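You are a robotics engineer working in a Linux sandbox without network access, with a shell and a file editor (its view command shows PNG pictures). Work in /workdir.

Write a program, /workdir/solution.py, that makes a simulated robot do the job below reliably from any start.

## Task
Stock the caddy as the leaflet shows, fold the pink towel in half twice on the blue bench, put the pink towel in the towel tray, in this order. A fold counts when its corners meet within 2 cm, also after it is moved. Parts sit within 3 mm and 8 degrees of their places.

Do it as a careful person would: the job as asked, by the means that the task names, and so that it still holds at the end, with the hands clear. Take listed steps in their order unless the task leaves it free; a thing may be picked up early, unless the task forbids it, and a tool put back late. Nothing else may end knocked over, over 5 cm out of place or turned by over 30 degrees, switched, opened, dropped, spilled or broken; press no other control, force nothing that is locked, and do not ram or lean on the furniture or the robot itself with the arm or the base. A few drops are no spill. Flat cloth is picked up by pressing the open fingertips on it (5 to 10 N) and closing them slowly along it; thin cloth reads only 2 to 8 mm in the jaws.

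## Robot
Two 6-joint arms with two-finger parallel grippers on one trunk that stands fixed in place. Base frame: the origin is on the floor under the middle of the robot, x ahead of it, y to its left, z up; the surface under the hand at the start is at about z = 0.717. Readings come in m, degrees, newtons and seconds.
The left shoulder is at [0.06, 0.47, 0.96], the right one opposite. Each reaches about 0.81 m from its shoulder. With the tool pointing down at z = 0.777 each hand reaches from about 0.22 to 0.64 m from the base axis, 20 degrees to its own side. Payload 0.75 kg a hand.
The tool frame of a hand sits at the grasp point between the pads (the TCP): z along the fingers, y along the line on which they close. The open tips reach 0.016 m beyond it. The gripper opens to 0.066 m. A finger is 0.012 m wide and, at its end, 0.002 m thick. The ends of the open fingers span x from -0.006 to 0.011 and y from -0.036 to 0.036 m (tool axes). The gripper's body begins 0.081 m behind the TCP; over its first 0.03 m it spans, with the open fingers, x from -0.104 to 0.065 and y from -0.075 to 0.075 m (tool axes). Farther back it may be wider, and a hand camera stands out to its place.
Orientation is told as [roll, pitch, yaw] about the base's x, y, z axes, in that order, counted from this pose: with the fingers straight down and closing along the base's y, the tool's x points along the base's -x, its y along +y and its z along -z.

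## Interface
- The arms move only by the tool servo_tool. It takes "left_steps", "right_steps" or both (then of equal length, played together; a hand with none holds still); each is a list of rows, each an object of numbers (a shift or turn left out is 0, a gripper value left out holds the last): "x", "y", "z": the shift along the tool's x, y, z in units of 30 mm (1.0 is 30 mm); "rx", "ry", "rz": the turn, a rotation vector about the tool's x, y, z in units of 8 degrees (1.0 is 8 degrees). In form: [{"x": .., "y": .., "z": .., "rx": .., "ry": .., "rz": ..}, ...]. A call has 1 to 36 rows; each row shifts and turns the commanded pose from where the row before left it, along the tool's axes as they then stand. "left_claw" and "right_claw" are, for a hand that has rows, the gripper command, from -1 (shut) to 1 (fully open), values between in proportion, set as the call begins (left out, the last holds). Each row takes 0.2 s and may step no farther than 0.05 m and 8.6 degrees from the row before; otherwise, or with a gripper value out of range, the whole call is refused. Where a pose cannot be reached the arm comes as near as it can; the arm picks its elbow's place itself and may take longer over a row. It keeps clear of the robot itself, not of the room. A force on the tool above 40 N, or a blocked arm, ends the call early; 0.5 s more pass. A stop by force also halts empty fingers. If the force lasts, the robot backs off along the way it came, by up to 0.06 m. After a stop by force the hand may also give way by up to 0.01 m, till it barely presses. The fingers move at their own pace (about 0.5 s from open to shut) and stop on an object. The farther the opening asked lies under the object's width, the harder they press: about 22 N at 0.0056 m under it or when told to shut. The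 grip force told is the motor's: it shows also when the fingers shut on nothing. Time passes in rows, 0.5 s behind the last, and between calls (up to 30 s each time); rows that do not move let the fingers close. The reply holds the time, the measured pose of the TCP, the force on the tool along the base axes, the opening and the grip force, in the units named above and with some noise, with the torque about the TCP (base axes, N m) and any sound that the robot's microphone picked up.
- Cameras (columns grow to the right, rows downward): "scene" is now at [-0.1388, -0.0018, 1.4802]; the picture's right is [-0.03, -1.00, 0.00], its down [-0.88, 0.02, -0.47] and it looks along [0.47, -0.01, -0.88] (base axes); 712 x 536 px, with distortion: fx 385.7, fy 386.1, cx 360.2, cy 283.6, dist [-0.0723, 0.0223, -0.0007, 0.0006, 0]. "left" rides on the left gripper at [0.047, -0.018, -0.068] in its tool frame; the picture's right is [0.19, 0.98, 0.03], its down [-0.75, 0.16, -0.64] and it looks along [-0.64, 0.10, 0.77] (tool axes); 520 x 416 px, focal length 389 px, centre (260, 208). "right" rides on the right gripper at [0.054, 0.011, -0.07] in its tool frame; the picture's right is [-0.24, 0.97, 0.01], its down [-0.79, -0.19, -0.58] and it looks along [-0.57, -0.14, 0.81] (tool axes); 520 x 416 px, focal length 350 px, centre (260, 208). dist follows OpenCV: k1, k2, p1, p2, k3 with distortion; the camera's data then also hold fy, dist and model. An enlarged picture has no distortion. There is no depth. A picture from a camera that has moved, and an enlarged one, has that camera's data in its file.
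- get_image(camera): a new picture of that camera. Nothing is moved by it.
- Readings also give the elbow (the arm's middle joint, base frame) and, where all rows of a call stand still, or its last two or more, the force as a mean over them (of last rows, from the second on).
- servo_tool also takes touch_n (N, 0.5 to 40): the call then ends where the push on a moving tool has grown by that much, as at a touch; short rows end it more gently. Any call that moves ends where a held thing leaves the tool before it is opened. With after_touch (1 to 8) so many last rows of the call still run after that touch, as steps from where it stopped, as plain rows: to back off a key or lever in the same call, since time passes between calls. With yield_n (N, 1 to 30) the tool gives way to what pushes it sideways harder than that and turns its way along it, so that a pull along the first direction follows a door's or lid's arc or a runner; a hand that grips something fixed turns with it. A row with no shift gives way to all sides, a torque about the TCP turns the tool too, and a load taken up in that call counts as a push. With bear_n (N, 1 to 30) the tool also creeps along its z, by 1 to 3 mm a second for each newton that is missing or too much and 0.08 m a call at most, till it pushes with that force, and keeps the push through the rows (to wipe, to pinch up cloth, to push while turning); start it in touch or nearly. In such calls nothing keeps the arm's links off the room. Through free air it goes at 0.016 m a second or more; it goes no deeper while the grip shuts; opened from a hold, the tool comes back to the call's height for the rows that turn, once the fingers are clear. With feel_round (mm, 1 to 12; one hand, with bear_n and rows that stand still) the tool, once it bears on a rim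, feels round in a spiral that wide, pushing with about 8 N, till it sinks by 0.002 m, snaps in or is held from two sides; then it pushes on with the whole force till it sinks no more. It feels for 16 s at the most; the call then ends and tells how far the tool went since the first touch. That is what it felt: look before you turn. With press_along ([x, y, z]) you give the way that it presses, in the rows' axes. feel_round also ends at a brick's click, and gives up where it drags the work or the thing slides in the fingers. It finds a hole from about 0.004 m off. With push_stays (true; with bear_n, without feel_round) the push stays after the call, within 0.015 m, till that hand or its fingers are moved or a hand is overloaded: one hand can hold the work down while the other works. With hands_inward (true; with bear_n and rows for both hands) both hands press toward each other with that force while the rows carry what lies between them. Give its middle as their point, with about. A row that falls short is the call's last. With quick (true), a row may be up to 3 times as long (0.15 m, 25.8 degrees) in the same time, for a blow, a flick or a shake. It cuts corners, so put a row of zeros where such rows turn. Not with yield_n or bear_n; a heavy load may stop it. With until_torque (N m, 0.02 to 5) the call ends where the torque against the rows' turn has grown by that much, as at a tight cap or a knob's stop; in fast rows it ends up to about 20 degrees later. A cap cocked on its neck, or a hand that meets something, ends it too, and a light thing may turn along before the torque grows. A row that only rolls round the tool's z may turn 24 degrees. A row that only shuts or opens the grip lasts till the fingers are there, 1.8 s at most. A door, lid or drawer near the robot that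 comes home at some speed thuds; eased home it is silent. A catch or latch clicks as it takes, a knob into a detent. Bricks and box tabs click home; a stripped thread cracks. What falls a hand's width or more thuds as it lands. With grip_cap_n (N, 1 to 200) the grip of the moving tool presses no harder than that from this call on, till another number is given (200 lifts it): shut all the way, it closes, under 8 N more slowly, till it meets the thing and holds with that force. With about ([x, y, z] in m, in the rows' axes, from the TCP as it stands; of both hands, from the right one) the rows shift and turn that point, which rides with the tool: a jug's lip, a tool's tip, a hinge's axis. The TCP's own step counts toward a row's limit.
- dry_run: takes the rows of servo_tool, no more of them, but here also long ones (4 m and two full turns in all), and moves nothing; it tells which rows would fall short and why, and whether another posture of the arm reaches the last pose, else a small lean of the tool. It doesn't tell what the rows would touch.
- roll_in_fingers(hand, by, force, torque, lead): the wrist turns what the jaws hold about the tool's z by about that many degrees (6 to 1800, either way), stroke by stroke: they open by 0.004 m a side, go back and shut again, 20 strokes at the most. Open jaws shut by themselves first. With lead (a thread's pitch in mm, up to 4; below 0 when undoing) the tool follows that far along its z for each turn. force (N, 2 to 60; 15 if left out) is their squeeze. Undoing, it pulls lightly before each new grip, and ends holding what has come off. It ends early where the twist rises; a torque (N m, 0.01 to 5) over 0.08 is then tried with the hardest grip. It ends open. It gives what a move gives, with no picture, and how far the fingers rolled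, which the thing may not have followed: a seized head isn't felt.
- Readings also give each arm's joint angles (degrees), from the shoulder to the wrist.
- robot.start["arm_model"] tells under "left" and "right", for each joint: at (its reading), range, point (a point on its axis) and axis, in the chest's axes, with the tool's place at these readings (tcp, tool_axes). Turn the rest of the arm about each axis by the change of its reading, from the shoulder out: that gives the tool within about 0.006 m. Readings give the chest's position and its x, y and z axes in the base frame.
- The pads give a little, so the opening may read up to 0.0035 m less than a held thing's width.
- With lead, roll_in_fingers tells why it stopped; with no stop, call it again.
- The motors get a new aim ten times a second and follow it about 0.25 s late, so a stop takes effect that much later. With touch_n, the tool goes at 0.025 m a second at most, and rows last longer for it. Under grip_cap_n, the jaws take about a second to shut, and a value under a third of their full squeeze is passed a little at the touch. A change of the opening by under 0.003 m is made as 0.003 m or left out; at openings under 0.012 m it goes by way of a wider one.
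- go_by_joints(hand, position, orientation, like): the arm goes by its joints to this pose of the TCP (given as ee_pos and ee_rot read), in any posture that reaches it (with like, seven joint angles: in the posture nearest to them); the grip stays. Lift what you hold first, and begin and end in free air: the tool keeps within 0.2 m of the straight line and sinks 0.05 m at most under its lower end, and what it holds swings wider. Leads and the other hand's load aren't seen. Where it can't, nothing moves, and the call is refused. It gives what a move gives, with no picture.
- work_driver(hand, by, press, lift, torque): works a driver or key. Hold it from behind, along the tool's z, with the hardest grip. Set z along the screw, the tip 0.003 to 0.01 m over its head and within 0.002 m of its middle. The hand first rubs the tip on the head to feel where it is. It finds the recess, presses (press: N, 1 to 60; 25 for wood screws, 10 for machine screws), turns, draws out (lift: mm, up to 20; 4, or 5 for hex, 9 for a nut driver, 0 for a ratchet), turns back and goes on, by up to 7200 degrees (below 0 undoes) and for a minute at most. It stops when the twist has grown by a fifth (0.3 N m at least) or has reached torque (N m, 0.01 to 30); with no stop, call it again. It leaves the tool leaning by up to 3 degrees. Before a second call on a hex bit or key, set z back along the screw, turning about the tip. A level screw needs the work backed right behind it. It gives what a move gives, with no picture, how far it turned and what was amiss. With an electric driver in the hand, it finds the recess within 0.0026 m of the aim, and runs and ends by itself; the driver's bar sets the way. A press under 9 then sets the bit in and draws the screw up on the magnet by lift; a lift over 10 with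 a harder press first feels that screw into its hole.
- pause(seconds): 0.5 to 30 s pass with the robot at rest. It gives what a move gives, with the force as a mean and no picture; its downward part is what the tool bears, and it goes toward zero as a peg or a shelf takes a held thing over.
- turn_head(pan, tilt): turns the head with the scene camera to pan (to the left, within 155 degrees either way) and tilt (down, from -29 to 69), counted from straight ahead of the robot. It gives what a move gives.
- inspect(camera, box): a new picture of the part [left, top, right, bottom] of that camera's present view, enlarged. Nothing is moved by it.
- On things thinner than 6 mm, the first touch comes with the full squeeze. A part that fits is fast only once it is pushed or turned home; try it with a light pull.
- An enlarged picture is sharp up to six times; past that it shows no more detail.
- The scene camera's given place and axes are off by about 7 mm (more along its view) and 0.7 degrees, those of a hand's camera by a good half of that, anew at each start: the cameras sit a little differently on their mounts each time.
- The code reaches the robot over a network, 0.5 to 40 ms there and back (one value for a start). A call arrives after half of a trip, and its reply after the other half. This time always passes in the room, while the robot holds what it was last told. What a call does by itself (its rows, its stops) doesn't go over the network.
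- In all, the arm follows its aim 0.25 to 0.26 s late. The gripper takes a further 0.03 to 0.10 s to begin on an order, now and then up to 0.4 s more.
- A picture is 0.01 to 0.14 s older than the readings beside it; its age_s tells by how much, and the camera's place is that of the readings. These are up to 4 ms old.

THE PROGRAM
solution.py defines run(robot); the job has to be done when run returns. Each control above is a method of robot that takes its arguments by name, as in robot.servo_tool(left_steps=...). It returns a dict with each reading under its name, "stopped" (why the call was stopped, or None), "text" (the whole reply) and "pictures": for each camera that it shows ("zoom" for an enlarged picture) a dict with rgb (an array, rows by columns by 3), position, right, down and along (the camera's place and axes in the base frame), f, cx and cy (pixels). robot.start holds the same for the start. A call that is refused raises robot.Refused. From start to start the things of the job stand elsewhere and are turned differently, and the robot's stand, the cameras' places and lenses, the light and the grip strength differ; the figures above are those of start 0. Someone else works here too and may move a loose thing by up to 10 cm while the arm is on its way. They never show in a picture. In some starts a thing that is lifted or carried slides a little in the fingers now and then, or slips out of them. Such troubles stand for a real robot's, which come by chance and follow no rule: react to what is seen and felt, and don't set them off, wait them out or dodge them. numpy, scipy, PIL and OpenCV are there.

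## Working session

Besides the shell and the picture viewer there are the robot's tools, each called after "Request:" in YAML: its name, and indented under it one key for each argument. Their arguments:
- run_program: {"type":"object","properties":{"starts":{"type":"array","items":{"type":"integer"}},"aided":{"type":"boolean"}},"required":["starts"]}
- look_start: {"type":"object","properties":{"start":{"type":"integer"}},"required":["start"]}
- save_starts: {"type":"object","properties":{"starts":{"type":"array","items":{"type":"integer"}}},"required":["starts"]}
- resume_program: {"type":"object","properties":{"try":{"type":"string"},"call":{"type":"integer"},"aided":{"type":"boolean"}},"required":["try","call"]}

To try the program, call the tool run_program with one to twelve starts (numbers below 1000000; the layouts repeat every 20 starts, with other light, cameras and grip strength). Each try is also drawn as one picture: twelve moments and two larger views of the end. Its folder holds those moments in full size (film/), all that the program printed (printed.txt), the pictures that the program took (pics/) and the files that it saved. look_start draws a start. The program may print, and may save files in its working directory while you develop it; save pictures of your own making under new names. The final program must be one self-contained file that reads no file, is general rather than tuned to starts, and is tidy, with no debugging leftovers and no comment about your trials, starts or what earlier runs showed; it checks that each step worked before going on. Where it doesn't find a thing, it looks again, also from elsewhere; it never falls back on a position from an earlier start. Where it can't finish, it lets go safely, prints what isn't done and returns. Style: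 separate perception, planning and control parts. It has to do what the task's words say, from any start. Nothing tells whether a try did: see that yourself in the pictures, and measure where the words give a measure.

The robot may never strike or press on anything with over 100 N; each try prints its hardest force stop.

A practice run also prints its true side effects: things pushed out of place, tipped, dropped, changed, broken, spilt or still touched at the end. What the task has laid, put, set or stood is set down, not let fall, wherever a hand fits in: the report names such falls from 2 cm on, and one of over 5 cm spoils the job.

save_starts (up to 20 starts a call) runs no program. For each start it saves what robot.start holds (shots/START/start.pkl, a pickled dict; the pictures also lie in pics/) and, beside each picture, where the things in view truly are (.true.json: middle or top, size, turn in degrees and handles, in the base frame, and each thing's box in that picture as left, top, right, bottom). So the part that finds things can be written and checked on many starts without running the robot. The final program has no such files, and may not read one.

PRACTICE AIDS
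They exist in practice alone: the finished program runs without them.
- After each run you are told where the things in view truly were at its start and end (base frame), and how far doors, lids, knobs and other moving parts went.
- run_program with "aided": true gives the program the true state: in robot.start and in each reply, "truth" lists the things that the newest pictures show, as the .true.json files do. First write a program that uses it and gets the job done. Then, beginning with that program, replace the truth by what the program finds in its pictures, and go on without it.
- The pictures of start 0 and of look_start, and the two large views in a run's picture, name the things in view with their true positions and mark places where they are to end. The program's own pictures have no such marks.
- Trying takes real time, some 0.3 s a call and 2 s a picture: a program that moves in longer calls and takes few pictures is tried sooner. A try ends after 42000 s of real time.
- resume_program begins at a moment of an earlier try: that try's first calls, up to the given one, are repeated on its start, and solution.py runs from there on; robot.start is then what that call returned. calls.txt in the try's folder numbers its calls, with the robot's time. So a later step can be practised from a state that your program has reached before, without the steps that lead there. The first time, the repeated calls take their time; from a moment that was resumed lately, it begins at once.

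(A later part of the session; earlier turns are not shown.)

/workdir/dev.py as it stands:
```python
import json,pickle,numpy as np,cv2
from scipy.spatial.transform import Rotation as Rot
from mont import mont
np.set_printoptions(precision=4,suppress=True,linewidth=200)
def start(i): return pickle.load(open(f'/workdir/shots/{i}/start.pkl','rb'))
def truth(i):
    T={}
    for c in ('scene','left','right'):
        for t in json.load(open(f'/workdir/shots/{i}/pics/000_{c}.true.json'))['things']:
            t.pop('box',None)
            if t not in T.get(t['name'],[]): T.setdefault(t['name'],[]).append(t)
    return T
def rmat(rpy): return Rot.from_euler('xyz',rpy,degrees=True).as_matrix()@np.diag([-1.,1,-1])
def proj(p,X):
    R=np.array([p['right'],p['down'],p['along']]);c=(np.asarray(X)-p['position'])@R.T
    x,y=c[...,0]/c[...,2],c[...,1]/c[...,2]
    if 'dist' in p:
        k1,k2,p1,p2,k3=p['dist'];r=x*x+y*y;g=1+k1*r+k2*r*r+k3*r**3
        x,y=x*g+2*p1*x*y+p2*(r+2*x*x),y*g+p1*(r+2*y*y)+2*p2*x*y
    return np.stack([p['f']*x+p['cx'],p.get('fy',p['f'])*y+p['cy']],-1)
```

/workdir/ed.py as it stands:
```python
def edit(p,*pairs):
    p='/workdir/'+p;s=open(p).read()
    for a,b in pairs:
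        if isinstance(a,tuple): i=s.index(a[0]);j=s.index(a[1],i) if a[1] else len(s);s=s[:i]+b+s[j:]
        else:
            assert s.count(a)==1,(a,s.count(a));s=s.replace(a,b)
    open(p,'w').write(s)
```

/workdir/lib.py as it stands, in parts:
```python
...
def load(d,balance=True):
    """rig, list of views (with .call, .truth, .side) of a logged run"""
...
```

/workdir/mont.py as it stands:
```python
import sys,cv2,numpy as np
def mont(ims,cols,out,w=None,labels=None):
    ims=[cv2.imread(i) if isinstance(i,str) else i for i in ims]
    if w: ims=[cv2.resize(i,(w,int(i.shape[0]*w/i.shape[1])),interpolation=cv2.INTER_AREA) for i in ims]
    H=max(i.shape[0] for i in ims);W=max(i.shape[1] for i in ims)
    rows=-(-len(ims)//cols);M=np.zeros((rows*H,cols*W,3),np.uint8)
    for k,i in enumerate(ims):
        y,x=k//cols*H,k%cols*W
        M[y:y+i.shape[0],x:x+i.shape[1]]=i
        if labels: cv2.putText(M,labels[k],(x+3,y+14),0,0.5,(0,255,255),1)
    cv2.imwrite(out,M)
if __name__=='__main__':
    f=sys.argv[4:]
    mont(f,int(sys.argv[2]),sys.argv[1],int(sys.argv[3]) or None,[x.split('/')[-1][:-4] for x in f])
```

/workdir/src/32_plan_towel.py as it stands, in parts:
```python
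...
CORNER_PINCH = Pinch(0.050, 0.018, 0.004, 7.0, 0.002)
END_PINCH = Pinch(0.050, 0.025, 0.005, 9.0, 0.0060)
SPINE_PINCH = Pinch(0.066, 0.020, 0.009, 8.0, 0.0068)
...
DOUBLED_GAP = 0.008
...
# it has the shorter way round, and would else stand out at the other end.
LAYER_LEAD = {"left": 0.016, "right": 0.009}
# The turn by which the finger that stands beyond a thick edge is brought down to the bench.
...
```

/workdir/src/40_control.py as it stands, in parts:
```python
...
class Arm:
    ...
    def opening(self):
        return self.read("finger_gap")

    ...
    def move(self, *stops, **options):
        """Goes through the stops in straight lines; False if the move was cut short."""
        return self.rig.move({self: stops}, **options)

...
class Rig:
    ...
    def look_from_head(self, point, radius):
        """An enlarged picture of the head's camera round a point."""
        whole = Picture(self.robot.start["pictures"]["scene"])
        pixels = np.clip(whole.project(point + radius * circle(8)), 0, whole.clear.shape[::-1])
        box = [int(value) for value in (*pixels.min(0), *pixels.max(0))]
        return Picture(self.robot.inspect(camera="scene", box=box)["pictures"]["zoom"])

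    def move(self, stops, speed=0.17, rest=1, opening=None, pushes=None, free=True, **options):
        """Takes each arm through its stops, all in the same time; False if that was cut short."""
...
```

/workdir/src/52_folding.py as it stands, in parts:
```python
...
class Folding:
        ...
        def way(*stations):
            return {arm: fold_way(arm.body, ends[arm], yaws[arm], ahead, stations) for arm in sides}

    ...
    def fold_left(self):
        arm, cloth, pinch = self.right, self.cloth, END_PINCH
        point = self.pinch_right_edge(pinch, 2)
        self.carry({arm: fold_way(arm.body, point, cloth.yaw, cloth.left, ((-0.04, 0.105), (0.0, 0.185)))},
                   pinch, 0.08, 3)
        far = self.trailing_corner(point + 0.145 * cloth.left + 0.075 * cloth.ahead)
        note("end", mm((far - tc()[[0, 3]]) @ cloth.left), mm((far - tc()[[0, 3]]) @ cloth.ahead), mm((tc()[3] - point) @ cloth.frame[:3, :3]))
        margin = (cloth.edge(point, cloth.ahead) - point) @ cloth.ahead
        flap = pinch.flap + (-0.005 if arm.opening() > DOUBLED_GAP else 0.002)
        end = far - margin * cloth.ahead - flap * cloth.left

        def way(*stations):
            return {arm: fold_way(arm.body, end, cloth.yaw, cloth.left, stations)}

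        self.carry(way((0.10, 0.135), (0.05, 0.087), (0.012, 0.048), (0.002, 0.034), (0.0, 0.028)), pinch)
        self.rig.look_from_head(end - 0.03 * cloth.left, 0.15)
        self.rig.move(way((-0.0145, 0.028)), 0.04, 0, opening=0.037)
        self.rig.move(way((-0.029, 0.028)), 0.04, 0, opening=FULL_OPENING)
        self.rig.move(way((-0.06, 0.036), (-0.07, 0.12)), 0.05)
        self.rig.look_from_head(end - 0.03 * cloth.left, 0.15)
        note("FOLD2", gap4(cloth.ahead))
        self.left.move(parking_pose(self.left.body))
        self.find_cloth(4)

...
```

```bash
cd /workdir && cat src/00_head.py src/05_models.py src/40_control.py src/20_view.py; cat tw.sh st.sh; cat ex12.py ex10.py; ls
```

```text
"""Stock the hygiene caddy, fold the pink towel twice and lay it in the towel tray."""

from collections import Counter
from contextlib import suppress
from copy import copy
from dataclasses import dataclass, replace
from functools import cached_property, lru_cache
from itertools import combinations, product

import cv2
import numpy as np
from scipy import ndimage
from scipy.optimize import least_squares
from scipy.spatial.transform import Rotation



class Failure(Exception):
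    """A step of the job could not be done."""

# ======================================================================
# Shapes of the gripper and of the things (metres; the caddy and its
# parts share one scale, which is measured at each start)
# ======================================================================

# The point midway between the fingertips' ends, in the tool frame.
TIP = np.array([0.0033, 0.0, 0.0163])
# Sections of a finger: distance behind its end, x from and to, y from and to beyond the opening.
FINGER_SECTIONS = ((0.0, -0.0016, 0.0083, 0.0, 0.0018),
                   (0.041, -0.0160, 0.0240, 0.004, 0.0200),
                   (0.058, -0.0230, 0.0330, 0.006, 0.0260),
                   (0.070, -0.0270, 0.0330, 0.007, 0.0270))
# Edges of a finger's outline as its camera sees it, with the finger on their one side.
FINGER_OUTLINE = (((0.0143, 0.0151, -0.0137), (0.0083, 0.00174, 0.0163)),
                  ((0.0083, -0.0001, 0.0163), (-0.0016, -0.0001, 0.0163)),
                  ((-0.0016, -0.0001, 0.0163), (-0.01213, 0.00284, -0.0137)))
# The gripper's body: boxes in the tool frame, from corner to corner.
GRIPPER_BOXES = (((-0.040, -0.075, -0.111), (0.040, 0.075, -0.081)),
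                 ((-0.104, -0.024, -0.150), (0.000, 0.024, -0.085)))
FULL_OPENING = 0.066
# How far the joints' readings and a camera's told mount may be off.
JOINT_SPREAD = np.radians([1.0, 0.5, 0.5, 4.0, 1.5, 3.0])
MOUNT_SPREAD = np.array([0.004, 0.004, 0.005, 0.007, 0.007, 0.007])

# Pixels by which a soft lens widens a line.
BLUR_ALLOWANCE = 1.2
# Hue and its tolerance, in degrees.
HUES = {"blue": (220, 22), "green": (142, 28), "red": (2, 13), "yellow": (51, 13),
        "orange": (27, 11), "purple": (264, 22)}
# The grey to which a camera's picture of the board is balanced.
BOARD_GREY = np.array([125.0, 128.0, 130.0])
BOARD_THICKNESS = 0.008
TOWEL_SIDE, CLOTH_THICKNESS = 0.31, 0.004
TRAY_FLOOR, TRAY_RIM = 0.004, 0.019

# The caddy's frame: the middle of its top, x from its front to its back, y to its left.
CADDY_SIZE = np.array([0.120, 0.230, 0.024])
# Rings round the holes: colour, x, y, radius.
RINGS = (("blue", 0.02381, 0.07878, 0.02806), ("green", 0.02742, 0.01459, 0.02306),
         ("red", 0.02994, -0.03959, 0.01756), ("yellow", 0.03037, -0.08676, 0.01405),
         ("orange", -0.03505, 0.04113, 0.01557), ("orange", -0.03468, 0.00097, 0.01557),
         ("purple", -0.03229, -0.04218, 0.01907), ("purple", -0.03187, -0.08835, 0.01907))
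RING_CENTRES = np.array([[x, y, 0.0] for _, x, y, _ in RINGS])
HOLES = (*(ring[:3] for ring in RINGS), ("white", -0.03845, 0.08526))
HOLE_DEPTH = 0.016
# The board reaches at least this far before the caddy's middle, and is as wide as the caddy.
BOARD_FRONT = 0.27


@dataclass(frozen=True)
class Kind:
    """A kind of part.

    Its profile runs from the foot up: height and radius in millimetres, and what the side
    shows below that height. The radius is laid round a core rectangle with these half sides.
    A mark (sand, lettering) tells two like ends apart: its heights and its tint."""
    name: str
    colour: str
    count: int
    grip_height: float
    profile: tuple
    core: tuple = (0, 0)
    bore: float = 0
    mark: tuple = ()

    @property
    def radius(self):
        return self.profile[2][1]


PAINT, LABEL, GLASS = 1, 0, 2
TUB = Kind("polish tub", "green", 1, 24, (
    (0, 18.5, PAINT), (1.3, 19.8, PAINT), (7.5, 20.2, PAINT), (25.3, 20.2, LABEL),
    (40.6, 19.8, PAINT), (42, 18.5, PAINT)))
BEAKER = Kind("mouthwash beaker", "blue", 1, 53, (
    (0, 23.5, PAINT), (1.5, 25, PAINT), (72, 25, PAINT)), bore=23)
TUBE = Kind("microbrush tube", "yellow", 1, 46, (
    (0, 9.5, PAINT), (1.4, 11, PAINT), (19.4, 11.2, PAINT), (43.6, 11.2, LABEL),
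    (62.5, 10.9, PAINT), (64, 9.5, PAINT)))
TIMER = Kind("brushing timer", "red", 1, 54, (
    (0, 13.5, PAINT), (1, 14.5, PAINT), (8.4, 14.5, PAINT), (35, 14.5, GLASS),
    (61.6, 14.5, LABEL), (68.2, 14.5, PAINT), (70, 13, PAINT)), mark=((14, 28), (0, 1, -1)))
BOTTLE = Kind("varnish bottle", "orange", 2, 30, (
    (0, 11, PAINT), (1.3, 12.2, PAINT), (9.7, 12.6, PAINT), (29, 12.6, LABEL), (41.1, 12.3, PAINT),
    (43, 11.2, PAINT), (43, 8.4, PAINT), (58.2, 8.4, PAINT), (60, 6.6, PAINT)))
FLOSS = Kind("floss dispenser", "white", 1, 29, (
    (0, 1, PAINT), (2, 2.5, PAINT), (44.3, 2.5, PAINT), (46, 1.2, PAINT)),
    core=(6.5, 17.5), mark=((28, 32), (-1, 1, 0)))
POT = Kind("mixing pot", "purple", 2, 23, (
    (0, 14.5, PAINT), (1.2, 16, PAINT), (36, 16, PAINT)), bore=14)
LEAFLET_STEPS = ((TUB, BEAKER), (TUBE, TIMER), (BOTTLE, FLOSS), (POT,))
KINDS = {kind.colour: kind for step in LEAFLET_STEPS for kind in step}

# Roughly the bench's height, as the task tells it; only a first guess for the search.
TOLD_BENCH_HEIGHT = 0.717


# ======================================================================
# Control
# ======================================================================

# Friction: a joint trails its command by its play, which grows with each metre that the arm
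# is stretched out; so does the shoulder's droop.
PLAY = np.radians([0.25, 0.2, 0.4, 0.15, 0.15, 0.15])
PLAY_PER_METRE = np.radians([0.0, 1.0, 0.0, 0.0, 0.0, 0.0])
DROOP_PER_METRE = np.radians([0.0, -1.2, 0.0, 0.0, 0.0, 0.0])
# The share of a joint's miss that is added to its later commands.
LEARNING = np.array([0.6, 0.7, 0.7, 0.4, 0.4, 0.4])
# Newton metres that a joint gives for each radian by which its command leads it.
STIFFNESS = np.array([43.0, 265.0, 227.0, 10.0, 37.0, 10.0])
MOST_ROWS = 36


class Arm:
    """One arm. Poses given to it and by it are true ones, as far as it is calibrated."""

    def __init__(self, rig, side):
        self.rig, self.side = rig, side
        start = rig.robot.start
        chest = pose(start["chest position"],
                     Rotation.from_matrix(np.array(start["chest axes"]).T).as_matrix())
        self.body = Body(Chain(start["arm_model"][side], chest),
                         inverse(self.reading()) @ told_camera(start["pictures"][side]))
        self.command = self.reading()
        self.bias = np.zeros(6)
        self.balance = np.ones(3)

    def read(self, name):
        return self.rig.state[f"{self.side}_{name}"]

    def reading(self):
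        rotation = Rotation.from_euler("xyz", self.read("ee_rot"), degrees=True).as_matrix()
        return pose(self.read("ee_pos"), rotation @ FINGERS_DOWN)

    def joints(self):
        chain = self.body.chain
        return chain.solve(self.reading(), np.radians(self.read("joint angles"))[chain.used])

    def where(self):
        return self.body.tool(self.joints())

    def opening(self):
        return self.read("finger_gap")

    def view_of(self, picture):
        return View(picture, self.body, self.joints(), self.opening(), self.balance)

    def look(self):
        return self.view_of(self.rig.robot.get_image(camera=self.side)["pictures"][self.side])

    def friction(self, T):
        """Each joint's play with the hand at this pose, and the middle of that play."""
        stretch = flat_distance(T[:3, 3], self.body.chain.shoulder)
        return PLAY + PLAY_PER_METRE * stretch, self.bias + DROOP_PER_METRE * stretch

    def give(self, joints):
        """How far the joints' commands lead them for each newton with which the tips push down."""
        tool, J = self.body.chain.forward(joints + self.body.errors[:6], jacobian=True)
        return J.T @ np.r_[-UP, np.cross(tool[:3, :3] @ TIP, -UP)] / STIFFNESS

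    def commands_for(self, path, push=0.0):
        """Commanded poses that take the hand along a path, leading each joint by its play and
        by what it takes to push down with so many newtons."""
        q = self.joints()
        lead = self.body.chain.solve(self.command, q) - q - self.friction(self.command)[1]
        commands = []
        for T in path:
            before, q = q, self.body.joints_for(T, q)
            play, middle = self.friction(T)
            lead = np.clip(np.clip(lead, -play, play) + 5 * (q - before), -play, play)
            commands.append(self.body.chain.forward(q + middle + lead + push * self.give(q)))
        return commands

    def harder(self, newtons):
        """The command with which the tips push down by so many newtons more."""
        q = self.joints()
        return self.body.chain.forward(self.body.chain.solve(self.command, q) + newtons * self.give(q))

    def learn(self, target):
        q = self.joints()
        miss = np.clip(self.body.joints_for(target, q) - q, -0.012, 0.012)
        self.bias = self.bias + LEARNING * miss

    def move(self, *stops, **options):
        """Goes through the stops in straight lines; False if the move was cut short."""
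        return self.rig.move({self: stops}, **options)

    def grip(self, opening, rest=2, **options):
        return self.rig.grip([self], opening, rest, **options)

    def miss(self, target, point):
        """How far a point of the tool is beside its target, and how far above it."""
        error = apply(self.where(), point) - apply(target, point)
        return float(np.hypot(*error[:2])), float(error[2])

    def press(self, target, point):
        """Goes gently down to a target that may be blocked; how far above it the hand stays."""
        self.move(target, speed=0.03, free=False)
        short = self.miss(target, point)[1]
        self.learn(shifted(target, UP * short))
        return short

    def lower(self, target, heights):
        """Comes down over a target in stages, each of which corrects the one before."""
        return all(self.move(shifted(target, UP * height), speed=0.03 + 1.5 * (height - heights[-1]))
                   for height in heights)


def rows_for(A, B, speed):
    swing = 4 * np.linalg.norm(rotvec(A[:3, :3].T @ between(A, B, 0.25)[:3, :3]))
    return max(np.linalg.norm(B[:3, 3] - A[:3, 3]) / (0.2 * speed), swing / np.radians(6.5), 1)


def trace_paths(ways, speed):
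    """For each list of stops the poses, one for each row, along straight lines through them."""
    legs = [list(zip(stops, stops[1:])) for stops in ways]
    counts = np.ceil(np.max([[rows_for(A, B, speed) for A, B in way] for way in legs], 0)).astype(int)
    return [[between(A, B, (k + 1) / rows) for (A, B), rows in zip(way, counts) for k in range(rows)]
            for way in legs]


def row_between(A, B):
    step = inverse(A) @ B
    values = np.r_[step[:3, 3] / 0.03, np.degrees(rotvec(step[:3, :3])) / 8]
    return dict(zip(("x", "y", "z", "rx", "ry", "rz"), map(float, values)))


def rows_needed(A, B):
    step = inverse(A) @ B
    return int(max(np.linalg.norm(step[:3, 3]) / 0.048,
                   np.linalg.norm(rotvec(step[:3, :3])) / np.radians(8.3))) + 1


class Rig:
    """The robot with both arms and its newest readings."""

    def __init__(self, robot):
        self.robot, self.state = robot, robot.start
        self.left, self.right = Arm(self, "left"), Arm(self, "right")

    def look_from_head(self, point, radius):
        """An enlarged picture of the head's camera round a point."""
        whole = Picture(self.robot.start["pictures"]["scene"])
        pixels = np.clip(whole.project(point + radius * circle(8)), 0, whole.clear.shape[::-1])
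        box = [int(value) for value in (*pixels.min(0), *pixels.max(0))]
        return Picture(self.robot.inspect(camera="scene", box=box)["pictures"]["zoom"])

    def move(self, stops, speed=0.17, rest=1, opening=None, pushes=None, free=True, **options):
        """Takes each arm through its stops, all in the same time; False if that was cut short."""
        arms = list(stops)
        paths = trace_paths([[arm.where(), *stops[arm]] for arm in arms], speed)
        whole = self.play({arm: arm.commands_for(path + path[-1:] * rest, pushes[arm] if pushes else 0.0)
                           for arm, path in zip(arms, paths)}, opening, **options)
        if whole and free and not pushes:
            for arm in arms:
                arm.learn(stops[arm][-1])
        return whole

    def grip(self, arms, opening, rest=2, **options):
        return self.play({arm: [arm.command] * rest for arm in arms}, opening, **options)

    def play(self, commands, opening, **options):
        """Plays equally long lists of commanded poses; False if that was cut short."""
        arms = list(commands)
        steps, last = [], [arm.command for arm in arms]
        for poses in zip(*commands.values()):
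            count = max(rows_needed(A, B) for A, B in zip(last, poses))
            steps += [[between(A, B, (k + 1) / count) for A, B in zip(last, poses)]
                      for k in range(count)]
            last = poses
        return all(self._call(arms, steps[first:first + MOST_ROWS], opening, options)
                   for first in range(0, len(steps), MOST_ROWS))

    def _call(self, arms, steps, opening, options):
        call = dict(options)
        for arm, poses in zip(arms, zip(*steps)):
            call[f"{arm.side}_steps"] = [row_between(A, B)
                                         for A, B in zip((arm.command, *poses), poses)]
            if opening is not None:
                call[f"{arm.side}_claw"] = float(2 * np.clip(opening / FULL_OPENING, 0, 1) - 1)
        try:
            self.state = self.robot.servo_tool(**call)
        except self.robot.Refused as refusal:
            raise Failure(f"a move was refused: {refusal}") from refusal
        whole = not self.state["stopped"] and "out of reach" not in self.state["text"]
        for arm, last in zip(arms, steps[-1]):
            arm.command = last
            if not whole:
                arm.command, arm.bias = arm.reading(), np.zeros(6)
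        return whole


# ======================================================================
# Perception: pictures
# ======================================================================

def told_camera(picture):
    axes = np.array([picture["right"], picture["down"], picture["along"]]).T
    return pose(picture["position"], Rotation.from_matrix(axes).as_matrix())


def sample(image, pixels):
    """Bilinear values of an image at a two-dimensional array of pixels; zero outside."""
    pixels = np.clip(pixels, -1e4, 1e4).astype(np.float32)
    return cv2.remap(image, pixels[..., 0], pixels[..., 1], cv2.INTER_LINEAR)


def to_hsv(rgb):
    return cv2.cvtColor(np.asarray(rgb, np.float32) / 255, cv2.COLOR_RGB2HSV)


def hue_match(hsv, hue, tolerance):
    return np.exp(-(wrap(hsv[..., 0] - hue, 360) / tolerance) ** 4)


def plane_grid(frame, half_x, half_y, cell):
    """Points of a level grid round a frame's origin; rows run along its x."""
    x, y = np.meshgrid(np.arange(-half_x, half_x + cell / 2, cell),
                       np.arange(-half_y, half_y + cell / 2, cell), indexing="ij")
    return apply(frame, np.stack([x, y, 0 * x], -1))


def peaks(score, spacing, least, count):
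    found = np.argwhere((score == ndimage.maximum_filter(score, spacing)) & (score > least))
    return [tuple(p) for p in found[np.argsort(-score[tuple(found.T)])[:count]]]


def summit(rows, columns):
    """Where, between its samples, each row has the peak that lies at the given column."""
    r, c = np.arange(len(rows)), np.clip(columns, 1, rows.shape[1] - 2)
    bend = np.minimum(rows[r, c - 1] - 2 * rows[r, c] + rows[r, c + 1], -1e-9)
    return c + np.clip(0.5 * (rows[r, c - 1] - rows[r, c + 1]) / bend, -1, 1)


def softened(misses, scale):
    """Residuals whose squares grow only slowly past the scale, so that outliers count little."""
    return np.sign(misses) * scale * np.sqrt(np.log1p((misses / scale) ** 2))


class Picture:
    """A picture without distortion, placed where the robot tells that its camera was."""

    def __init__(self, picture, balance=(1, 1, 1)):
        self.rgb = np.asarray(picture["rgb"], np.float32) * np.asarray(balance, np.float32)
        self.glare = cv2.GaussianBlur(np.asarray(picture["rgb"], np.float32), (0, 0), 1.0) > 246
        self.hsv = to_hsv(cv2.GaussianBlur(self.rgb, (0, 0), 0.7))
        self.focal = picture["f"]
        self.centre = np.array([picture["cx"], picture["cy"]]) - 0.5
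        self.camera = told_camera(picture)
        self.clear = np.pad(np.ones_like(self.rgb[2:, 2:, 0]), 1)

    def project(self, points, camera=None):
        local = apply(inverse(self.camera if camera is None else camera), points)
        return local[..., :2] / np.maximum(local[..., 2:], 1e-3) * self.focal + self.centre

    def on_level(self, pixels, height):
        """Where the rays of these pixels meet a level plane."""
        local = (np.asarray(pixels, float) - self.centre) / self.focal
        rays = np.concatenate([local, np.ones_like(local[..., :1])], -1) @ self.camera[:3, :3].T
        eye = self.camera[:3, 3]
        return eye + rays * (height - eye[2]) / np.minimum(rays[..., 2:], -1e-3)

    def paint(self, mask, points, value=1):
        """Fills the outline of a convex solid into a mask."""
        pixels = np.round(np.clip(self.project(points), -2e4, 2e4)).astype(np.int32)
        cv2.fillConvexPoly(mask, cv2.convexHull(pixels), value)

    def beside(self, things):
        """One where neither the fingers nor these things are in the way."""
        free = self.clear.copy()
        for thing in things:
            self.paint(free, thing.hull(), 0)
        return free

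    def across(self, points, tangents, camera=None):
        """The pixels of points on an edge, and the edge's normals in the picture."""
        pixels = self.project(points, camera)
        along = unit(self.project(points + 1e-4 * tangents, camera) - pixels)
        return pixels, along[:, ::-1] * [-1, 1]


class View(Picture):
    """A picture of a hand's camera, placed by the present calibration of its arm."""

    def __init__(self, picture, body, joints, opening, balance):
        super().__init__(picture, balance)
        self.body, self.opening = body, opening
        self.joints = body.chain.solve(self.camera @ inverse(body.told_mount), joints)
        self.place()

    def place(self):
        self.tool = self.body.tool(self.joints)
        self.camera = self.tool @ self.body.mount()
        self.clear = self._beside_fingers((-1, 1))

    def into_jaws(self):
        """The view for a thing between the fingers, to which the farther finger is only background."""
        view = copy(self)
        view.clear = self._beside_fingers(
            [side for side in (-1, 1) if side * self.body.mount()[1, 3] > self.opening / 2])
        return view

    def _beside_fingers(self, sides):
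        """One where the picture shows the room, zero where it shows these of the own fingers."""
        covered = np.zeros(self.rgb.shape[:2], np.uint8)
        for side in sides:
            self.paint(covered, apply(self.tool, finger_corners(self.opening, side)))
        clear = 1 - cv2.dilate(covered, np.ones((7, 7), np.uint8)).astype(np.float32)
        clear[[0, -1]], clear[:, [0, -1]] = 0, 0
        return clear


for d in runs/$1_start*; do echo == $d; grep -e FOLD -e LAID -e ' gap' -e EXC -e FAIL -e thud -e 'in tray' $2 $d/out.txt | cut -d' ' -f3- | tr -d "'," | cut -c1-260 | tr '\n' ';'; echo; done
#!/bin/bash
for d in runs/$1_start*; do echo "== $d $(tail -1 $d/out.txt)"; grep -E "FAIL|EXC|BOARD|ways|!!" $d/out.txt | grep -v "BOARD 0 9 \[\]" | cut -c1-${2:-220} | head -${3:-14}; done
def run(robot):
    rig=Rig(robot)
    rig.right.move(parking_pose(rig.right.body))
    S=Stocking(rig.left);S.measure()
    F=Folding(rig,S.caddy.board_height-BOARD_THICKNESS,S.parts());F.measure()
    KEEP['off']=at_height((F.cloth.corners-tc()).mean(0),0);F.measure=lambda:0
    F.run()
def run(robot):
    rig,n,bench,off=cached(robot);L,R=rig.left,rig.right
    F=Folding(rig,bench,[]);L.move(parking_pose(L.body))
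    F.cloth=F.survey(R,pinkness,[.47,0,0],.003);F.find_tray()
    F.fold_away();F.fold_left();F.put_in_tray()
__pycache__
allpics.py
an1.py
an10.py
an13.py
an14.py
an15.py
an16.py
an17.py
an18.py
an19.py
an2.py
an20.py
an21.py
an22.py
an23.py
an24.py
an25.py
an26.py
an27.py
an28.py
an3.py
an4.py
an5.py
an6.py
an7.py
an8.py
an9.py
build.sh
cache.py
calls.py
chk_tray.py
dev.py
devhook.py
ed.py
ex1.py
ex10.py
ex11.py
ex12.py
ex13.py
ex14.py
ex15.py
ex16.py
ex17.py
ex2.py
ex3.py
ex4.py
ex5.py
ex6.py
ex7.py
ex8.py
ex9.py
exbase.py
exc.py
exf1.py
exf2.py
lib.py
mkres.py
mont.py
pics
pics.py
plot.py
replay.py
res.py
ringdev.py
run_main.py
runs
shots
solution.py
src
st.sh
start0
tl.py
tmp
tw.sh
var.py
```

```bash
cd /workdir && cat calls.py; cat lib.py | head -40; bash tw.sh 043; ls runs/043_start21; grep -n "note(\|KEEP\|_SPY\|tc()\|mm(" src/*.py | grep -v 52_fold | cut -c1-170
```

```text
import sys,pickle,numpy as np
from mont import mont
# usage: calls.py RUN cols width start:call,call ...
ims=[];lab=[]
for a in sys.argv[4:]:
    s,cs=a.split(':');L=pickle.load(open(f'runs/{sys.argv[1]}_start{s}/log.pkl','rb'))
    for c in map(int,cs.split(',')):
        while L['calls'][c-1][0] not in('get_image','inspect'): c-=1
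        n,k,r=L['calls'][c-1];im=np.array(list(r['pictures'].values())[0]['rgb'],np.uint8)[:,:,::-1]
        ims.append((im if k['camera']=='scene' else im[::-1,::-1]).copy());lab.append(f'{s}:{c} {k["camera"][0]}')
mont(ims,int(sys.argv[2]),'tmp/m.png',int(sys.argv[3]),lab)
import glob
def note(*a): print(*a)
def true(n): return []
KEEP={};_SPY=[]
for _f in sorted(glob.glob('/workdir/src/*.py')): exec(compile(open(_f).read(),_f,'exec'))
from dev import start,truth,rmat,mont,pickle,json
class FakeRobot:
    def __init__(s,st): s.start=st
def bgr(v): return np.clip(v.rgb,0,255).astype(np.uint8)[:,:,::-1].copy()
def load(d,balance=True):
    """rig, list of views (with .call, .truth, .side) of a logged run"""
    L=pickle.load(open(d+'/log.pkl','rb'));rig=Rig(FakeRobot(L['start']));K=L['keep'];V=[]
    for a in(rig.left,rig.right):
        if a.side in K: a.body.errors=K[a.side]
        if balance and a.side+'_balance' in K: a.balance=K[a.side+'_balance']
    for i,(name,k,r) in enumerate(L['calls']):
        if 'left_ee_pos' in r: rig.state=r
        if name in('get_image','inspect') and k['camera']!='scene':
            v=getattr(rig,k['camera']).view_of(list(r['pictures'].values())[0]);v.call=i+1;v.truth=r.get('truth');v.side=k['camera'];V.append(v)
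    return rig,V,(Caddy(*K['caddy']) if 'caddy' in K else None),L
def truth_map(caddy,tr):
    """transform from true base frame to the arm's calibrated frame, by the caddy"""
    t=[t for t in tr if t['name']=='hygiene caddy'][0]
    yaw=bearing(caddy.frame[:3,0]);ty=yaw+wrap(np.radians(t['turn'] if 'turn' in t else t['yaw'])-yaw,np.pi/2)
    F=pose([t['centre'][0],t['centre'][1],t['centre'][2]+t['size'][2]/2],turn(UP*ty))
    return caddy.frame@inverse(F)
def replay(L,side='left'):
    """(call number, call, reply, commanded joints, read joints) for each servo call"""
    rig=Rig(FakeRobot(L['start']));arm=getattr(rig,side);C=arm.reading();out=[]
    for i,(name,k,r) in enumerate(L['calls']):
        if name!='servo_tool' or side+'_steps' not in k: continue
        for w in k[side+'_steps']: C=C@twist(np.r_[np.array([w[a] for a in 'xyz'])*.03,np.radians([w['r'+a]*8 for a in 'xyz'])])
        rig.state=r;q=arm.joints();out.append((i+1,k,r,arm.body.chain.solve(C,q),q))
        if r['stopped'] or 'out of reach' in r['text']: C=arm.reading()
    return out
def show_fit(part,v,others=(),size=400,span=.001,margin=.25):
    px=v.project(part.hull());c=(px.max(0)+px.min(0))/2;w=(px.max(0)-px.min(0)).max()*(1+margin);k=size/w
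    A=np.array([[k,0,size/2-k*c[0]],[0,k,size/2-k*c[1]]]);im=cv2.warpAffine(bgr(v),A,(size,size),flags=cv2.INTER_CUBIC)
    f=lambda p:tuple(np.round(A@[*p,1]).astype(int).tolist())
    for p in v.project(apply(part.frame,expected_edges(part,v)[0])): cv2.circle(im,f(p),1,(255,255,0),-1)
== runs/043_start21
gap [0.0042 0.0042];FOLD1 [[-2 9 15] [6 11 14]];gap [0.0058];FAIL the towel is not in the hand;gap [0.0064];FOLD2 (x [2 5 0] y [6 9 -5] xy 15 3d 25);gap [0.0096];LAID (x [3 6 2] y [3 4 -8] xy 13 3d 27);in tray [-3 -3 -3] -25;
== runs/043_start22
gap [0.0043 0.0043];FOLD1 [[-1 13 10] [5 18 10]];gap [0.0071];FOLD2 (x [0 3 3] y [11 4 -7] xy 19 3d 23);gap [0.0087];LAID (x [-3 4 9] y [5 5 -5] xy 15 3d 21);in tray [-12 -5 -3] -14;
== runs/043_start24
EXC <run_path>.Failure: the towel could not be measured [(measure raise Failure("the towel could not be me)];
== runs/043_start25
gap [0.0041 0.0037];FOLD1 [[-1 9 15] [4 12 12]];gap [0.0065];FOLD2 (x [2 4 4] y [9 6 -7] xy 16 3d 20);gap [0.0095];LAID (x [4 9 7] y [3 -1 -13] xy 17 3d 23);in tray [1 -11 -3] -28;
== runs/043_start27
gap [0.0045 0.0041];FOLD1 [[2 13 5] [5 16 8]];gap [0.0068];FOLD2 (x [3 -2 -2] y [11 10 -5] xy 17 3d 21);gap [0.0093];LAID (x [5 2 5] y [3 5 -10] xy 14 3d 20);in tray [-5 -7 -3] -29;
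== runs/043_start28
gap [0.0042 0.0039];FOLD1 [[-1 14 5] [3 12 8]];gap [0.0066];FOLD2 (x [0 -1 -1] y [14 16 0] xy 16 3d 20);gap [0.0093];LAID (x [-1 -3 1] y [3 6 -6] xy 13 3d 19);in tray [-13 -3 -3] -22;
== runs/043_start33
gap [0.0042 0.0039];FOLD1 [[-3 15 4] [6 22 10]];gap [0.0063];FOLD2 (x [-3 4 1] y [14 4 4] xy 14 3d 20);gap [0.0087];LAID (x [-3 6 4] y [8 1 -5] xy 15 3d 19);in tray [3 0 -3] -30;
== runs/043_start35
gap [0.0046 0.0043];FOLD1 [[-2 13 5] [9 16 7]];gap [0.0066];FOLD2 (x [0 -3 -9] y [12 9 -1] xy 16 3d 21);gap [0.0095];LAID (x [1 0 -1] y [5 4 -7] xy 12 3d 19);in tray [-5 -10 -3] -33;
== runs/043_start36
gap [0.0043 0.0043];FOLD1 [[0 14 13] [1 13 15]];gap [0.0046];FAIL the towel is not in the hand;gap [0.0122];FOLD2 (x [2 5 8] y [12 13 -4] xy 18 3d 23);gap [0.0089];LAID (x [4 8 8] y [9 9 -13] xy 22 3d 26);in tray [9 -1 -3] -11;
== runs/043_start37
gap [0.0044 0.0039];FOLD1 [[-2 13 7] [6 18 10]];gap [0.0069];FOLD2 (x [-3 -2 -5] y [13 7 1] xy 13 3d 19);gap [0.0087];LAID (x [-1 0 -1] y [6 2 -8] xy 14 3d 19);in tray [0 -3 -3] -22;
calls.txt
film
film.png
log.pkl
out.txt
pics
printed.txt
solution.py
src/24_parts.py:272:    KEEP.setdefault('held',[]).append((len(_SPY[0].calls) if _SPY else 0,held.kind.colour,held.seated,held.frame,best.frame,[(o.kind.colour,o.frame,o.
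src/24_parts.py:273:    note("in hand", round(best_merit, 2), "heart", (best.heart - held.heart) * 1e3, "foot", (best.foot - held.foot) * 1e3, "tilt", np.degrees((view.to
src/24_parts.py:300:    note("ways", [(f.agreeing, f.sought, mm(f.part.foot), round(np.degrees(f.part.tilt)), round(mark_strength(f.part, views), 1)) for f in fits])
src/24_parts.py:310:    note("seat", hole[0], fit.agreeing, fit.sought, off * 1e3)
src/24_parts.py:333:    note("caddy", on_rings, agreeing, sought, z * [2, 2, .17])
src/24_parts.py:426:        note('  cand', seek.__name__, kind.name, [(f.agreeing, f.sought, round(np.degrees(f.part.tilt))) for f in fits[:5]])
src/26_towel.py:132:    note("sightings", len(sightings), len(theirs))
src/26_towel.py:148:    note("corners", miss, z[1:] * 1e3, np.abs(their_misses(z)).max())
src/50_task.py:79:            note("calib", len(found), miss, np.degrees(self.body.errors[:6]), self.body.errors[6:] * 1e3, self.caddy.scale, self.caddy.frame[:3, 3] * 1e
src/50_task.py:84:                note("calib", len(found), miss, np.degrees(self.body.errors[:6]), self.body.errors[6:] * 1e3, self.caddy.scale, self.caddy.frame[:3, 3] 
src/50_task.py:85:                KEEP['left'] = self.body.errors; KEEP['caddy'] = (self.caddy.frame, self.caddy.scale); KEEP['left_balance'] = arm.balance
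src/50_task.py:123:        note("BOARD", len(self.filled), len(self.loose), [(p.kind.colour, round(np.degrees(p.tilt)), mm(p.middle)) for p in self.loose if not self.stan
src/50_task.py:144:                note("FAIL", failure)
src/50_task.py:211:        note(part.kind.name, "hover", fit.agreeing, fit.sought, (fit.part.foot - part.foot) * 1e3)
src/50_task.py:220:        note("PLAN", part.kind.colour, mm(plan.merit), [np.degrees([yaw_of(T), np.arcsin(T[:3, 2] @ heading(yaw_of(T)))]).round() for T in (hand, plan.
src/50_task.py:226:        note("at grasp", np.array(arm.miss(hand, TIP)) * 1e3)
src/50_task.py:259:            note("way", np.array(self.arm.miss(piece[-1], self.held.foot)) * 1e3)
src/50_task.py:286:                note("entering", (apply(arm.where(), self.held.foot) - apply(rim, self.held.foot)) * 1e3, arm.read("force"))
src/50_task.py:299:            note("home", (apply(arm.where(), held.foot) - apply(home, held.foot)) * 1e3, arm.read("force"))
```

```bash
cd /workdir && cat > an29.py <<'E'
import pickle,sys,glob,numpy as np,cv2
rows=[]
for d in sorted(glob.glob('runs/043_start*'))[:6]:
    L=pickle.load(open(d+'/log.pkl','rb'))
    z=[r['pictures']['zoom']['rgb'] for n,k,r in L['calls'] if n=='inspect']
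    if len(z)>=2: rows.append(np.vstack([cv2.resize(np.asarray(x),(400,360)) for x in z[-2:]])); print(d,z[0].shape)
cv2.imwrite('tmp/m.png',np.hstack(rows[:4])[...,::-1])
E
python3 an29.py
```

```text
runs/043_start21 (539, 712, 3)
runs/043_start22 (539, 712, 3)
runs/043_start25 (539, 712, 3)
runs/043_start27 (539, 712, 3)
runs/043_start28 (539, 712, 3)
```

View /workdir/tmp/m.png

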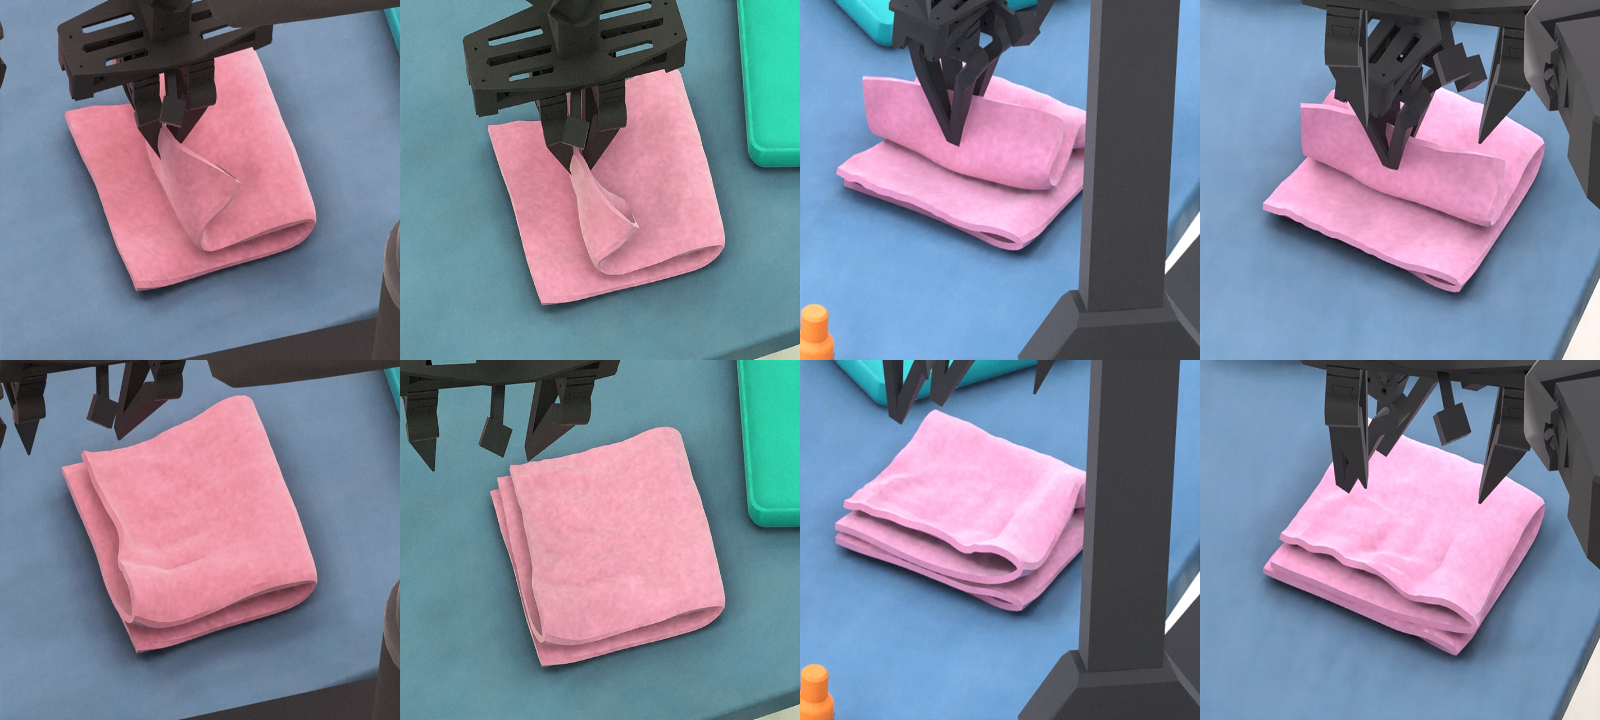

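```bash
cd /workdir; python3 - <<'E'
import pickle,numpy as np,glob
for d in sorted(glob.glob('runs/043_start*')):
    L=pickle.load(open(d+'/log.pkl','rb'))
    T=[t for n,k,r in L['calls'] for t in (r.get('truth') or []) if t['name']=='pink towel']
    if d.endswith('21'): print(T[0],'\n',T[-1])
    c=np.array(T[-1]['own_corners']); print(d,np.round((c[:,2]-c[3,2])*1e3,1))
E
```

```text
{'name': 'pink towel', 'centre': [0.471, -0.013, 0.716], 'corners': [[0.335, -0.177, 0.718], [0.637, -0.144, 0.717], [0.598, 0.157, 0.717], [0.296, 0.123, 0.717]], 'top_z': 0.719, 'own_corners': [[0.296, 0.123, 0.717], [0.335, -0.177, 0.718], [0.637, -0.144, 0.717], [0.598, 0.157, 0.717]], 'lies_open': 1.0} 
 {'name': 'pink towel', 'centre': [0.496, -0.365, 0.732], 'corners': [[0.561, -0.444, 0.734], [0.575, -0.298, 0.732], [0.429, -0.287, 0.75], [0.421, -0.431, 0.738]], 'top_z': 0.758, 'own_corners': [[0.572, -0.299, 0.727], [0.575, -0.298, 0.732], [0.571, -0.31, 0.747], [0.569, -0.302, 0.721]], 'lies_open': 0.26}
runs/043_start21 [ 6. 11. 26.  0.]
runs/043_start22 [ 6. 11. 18.  0.]
runs/043_start24 [0. 1. 0. 0.]
runs/043_start25 [ 6. 12. 18.  0.]
runs/043_start27 [ 6. 11. 17.  0.]
runs/043_start28 [ 6. 12. 18.  0.]
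runs/043_start33 [ 6. 11. 18.  0.]
runs/043_start35 [ 6. 12. 18.  0.]
runs/043_start36 [ 5. 13. 19.  0.]
runs/043_start37 [ 5. 11. 17.  0.]
```

```bash
cd /workdir && cat > /tmp/e.py <<'E'
from ed import edit
edit('src/32_plan_towel.py',("9.0, 0.0060)","9.0, 0.0054)"),('"right": 0.009','"right": 0.0085'))
edit('src/52_folding.py',("""        self.rig.look_from_head(end - 0.03 * cloth.left, 0.15)
        self.rig.move(way((-0.0145""","""        self.rig.move(way((-0.0145"""),
("""        self.rig.look_from_head(end - 0.03 * cloth.left, 0.15)
""",""),("(-0.005 if arm.opening() > DOUBLED_GAP else 0.002)","(-0.008 if arm.opening() > DOUBLED_GAP else -0.001)"))
edit('src/40_control.py',(("    def look_from_head","    def move(self, stops, speed"),""))
E
cat ed.py; PYTHONPATH=. python3 /tmp/e.py; sed -n '/^class Rig/,/def grip/p' src/40_control.py; ls -d runs/*start19 runs/*start18; cat cache.py; grep -n "Picture" src/*.py
```

```text
def edit(p,*pairs):
    p='/workdir/'+p;s=open(p).read()
    for a,b in pairs:
        if isinstance(a,tuple): i=s.index(a[0]);j=s.index(a[1],i) if a[1] else len(s);s=s[:i]+b+s[j:]
        else:
            assert s.count(a)==1,(a,s.count(a));s=s.replace(a,b)
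    open(p,'w').write(s)
class Rig:
    """The robot with both arms and its newest readings."""

    def __init__(self, robot):
        self.robot, self.state = robot, robot.start
        self.left, self.right = Arm(self, "left"), Arm(self, "right")

    def move(self, stops, speed=0.17, rest=1, opening=None, pushes=None, free=True, **options):
        """Takes each arm through its stops, all in the same time; False if that was cut short."""
        arms = list(stops)
        paths = trace_paths([[arm.where(), *stops[arm]] for arm in arms], speed)
        whole = self.play({arm: arm.commands_for(path + path[-1:] * rest, pushes[arm] if pushes else 0.0)
                           for arm, path in zip(arms, paths)}, opening, **options)
        if whole and free and not pushes:
            for arm in arms:
                arm.learn(stops[arm][-1])
        return whole

    def grip(self, arms, opening, rest=2, **options):
runs/007_start18
runs/008_start18
runs/009_start18
runs/010_start18
runs/011_start18
runs/012_start18
runs/013_start19
runs/020_start19
runs/023_start19
runs/028_start18
runs/032_start18
runs/032_start19
runs/037_start18
CACHE={(0.3377, 0.3385, 1.0276): {'n': 0, 'left': [0.010653485534988478, 0.00484111388973382, -0.0018623339282080405, -0.029435969081482792, 0.006692918124632526, -0.006577626215066645, -0.003464025110803024, -0.0008674850726441164, 0.006056780973180003, 0.0015294700927016935, -0.0037190026948825646, -0.004926377091564069], 'right': [0.02926035272136163, 0.008109015848412771, 0.0021256996767986818, -0.08493242817669258, -0.01817390564682255, -0.05549977415700299, -0.0007615397898703581, 0.0019289771433712553, -0.003005029690309204, 0.006458090362616572, 0.0007192463067490338, -0.0014004994336359188], 'lb': [1.3425423346601428, 1.2503052503052503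, 1.141759297378894], 'rb': [1.0778156518936157, 1.062759518623352, 1.103055477142334], 'bench': 0.716545683898216, 'off': [-0.0004999999999996951, -2.420980083073232e-14, 0.0]}, (0.3644, 0.2043, 0.9697): {'n': 2, 'left': [0.005385587948984079, 0.0009572576500353852, -0.0036403095444660183, -0.026463344629135924, -0.00719731907829118, -0.028239009088472208, 0.0007086389593928417, -0.0006330618883591985, -0.0033492339433261534, -0.0017309252983216182, -0.002867021373931844, -0.005374299984875828], 'right': [-0.042256845515144595, -0.006282807050877531, 0.007992613518209703, 0.11501715246803054, -0.023832011410044113, 0.01178299614670501, 0.0005357157208456669, -0.000723019812269275, 0.0006461035356774054, 0.004457764334774435, -0.0017116449047061561, 0.003103485981753554], 'lb': [0.8389261744966443, 0.775390440132513, 0.7451191115887515], 'rb': [1.0334597826004028, 0.9382224082946777, 1.0166455507278442], 'bench': 0.71283899570254, 'off': [0.006000000000000394, 0.002499999999979059, 0.0]}, (0.3142, 0.163, 1.056): {'n': 13, 'left': [0.023363645871729306, 0.006294249119327938, -0.0016615175868609946, -0.0635454774041921, -0.02647987645110719, 0.012774725590693784, -0.0010759703919705603, -0.0013844335171753212, 0.00768533316710811, 0.003225386494762621, -0.00962519664189131, -0.00038986906448789456], 'right': [0.004302645770671959, 0.0062411875606488984, -0.0013312190719570547, -0.019828829668555616, -0.013403538690600215, -0.026959740758559635, 0.0006581538304285534, 0.002383150888604113, 0.013633088693047243, -0.0044012606020385195, 0.004026144932214604, -6.092555540769749e-05], 'lb': [1.324174459985103, 1.279437747083801, 1.3542079938149154], 'rb': [1.0758917331695557, 1.054351568222046, 1.132033348083496], 'bench': 0.723100436400927, 'off': [0.0030000000000003357, -0.0002500000000208863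, 0.0]}, (0.339, 0.2449, 1.0513): {'n': 14, 'left': [-0.013344320271282226, -0.0002850982038050118, -0.0021995637376444944, 0.0412827822255959, 0.02357747451401196, -0.015200433690871533, -0.0014304640775447636, 0.001064089063669632, 0.009097007511096336, -0.0018755622488388073, -0.0037212083314248656, 0.00439710086476091], 'right': [0.012336819303420878, -0.0003905171770821654, 0.006453070741320462, -0.04702092569809906, 0.00654207482753005, -0.021326695086023598, 0.0013852929549935072, 0.0005046753236095417, 0.005831974839447062, -0.0004819931143920141, -0.0069974857159159016, -0.0007035847058431105], 'lb': [0.7631403224267862, 0.7399846438733572, 0.7316758135303962], 'rb': [0.7694472670555115, 0.7883496284484863, 0.8487439155578613], 'bench': 0.7204544265538122, 'off': [-0.0017499999999996685, -0.00225000000002383, 0.0]}, (0.4093, 0.3625, 1.0497): {'n': 16, 'left': [0.02313447153766362, 0.0042550061739623024, -0.004872655935378818, -0.07402481987748696, -0.01824443894681807, 0.0342693552212145, 0.004586575254222677, -0.0004797110150794202, -0.008407541646669212, 0.006363916684709141, 0.002327650177621372, -0.00043426338912957773], 'right': [-0.02118475833107066, 0.00023106313988413465, -0.0021189958151761478, 0.054032727991456114, -0.01693719383038693, 0.0339662875182711, 0.004740637086297807, 0.0031692988198408867, -0.0004898724535607183, -0.0031232333729777906, -0.006729580170611096, 0.002074889298855797], 'lb': [1.0141987829614605, 1.019301656427405, 0.9222540909783709], 'rb': [0.6644750833511353, 0.5696097612380981, 0.5320696830749512], 'bench': 0.721767403658607, 'off': [0.009000000000000313, 0.0008749999999765126, 0.0]}, (0.3211, 0.2679, 1.0729): {'n': 19, 'left': [0.007882533575979725, 0.0016188078220895207, 0.0069769696201637844, -0.002872256162778318, -0.02772199478819364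, 0.038920785164357756, -0.0014784438766874079, 0.0005338650255153384, 0.004454588857292707, 4.545262055369945e-05, -0.003550625669044933, 0.005442876418978177], 'right': [-0.02147372300808849, 0.005328709704753295, -0.004402620635681489, 0.029046897324501646, 0.041141401566875326, 0.03311320566390932, 0.001847104574709505, 0.0016788689937841563, -0.004577347653946924, -0.003714828198260412, 1.1388305780537732e-06, 0.0025636561274419], 'lb': [0.86803200868032, 0.8769000214086919, 0.9358830146231721], 'rb': [0.907941460609436, 0.9461289644241333, 0.9807540774345398], 'bench': 0.7250898839824131, 'off': [0.0015000000000003344, -0.004125000000024144, 0.0]}}
def cached(robot):
    rig=Rig(robot);p=np.array(robot.start['left_ee_pos']);c=CACHE[min(CACHE,key=lambda k:np.linalg.norm(p-k))]
    rig.left.body.errors=np.array(c['left']);rig.right.body.errors=np.array(c['right']);rig.left.balance=np.array(c['lb']);rig.right.balance=np.array(c['rb'])
    KEEP.update(left=rig.left.body.errors,right=rig.right.body.errors,left_balance=rig.left.balance,right_balance=rig.right.balance,bench=c['bench'],off=np.array(c['off']))
    return rig,c['n'],c['bench'],np.array(c['off'])
def snap(robot,centre,half=.22):
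    p=robot.start['pictures']['scene'];R=np.array([p['right'],p['down'],p['along']])
    c=(np.array(centre)+DIAGONALS*half-p['position'])@R.T;px=c[:,:2]/c[:,2:]*p['f']+[p['cx'],p['cy']]
    h,w=p['rgb'].shape[:2];lo=np.maximum(px.min(0),0);hi=np.minimum(px.max(0),[w,h])
    robot.inspect(camera='scene',box=[int(x) for x in (*lo,*hi)])
src/20_view.py:48:class Picture:
src/20_view.py:90:class View(Picture):
```

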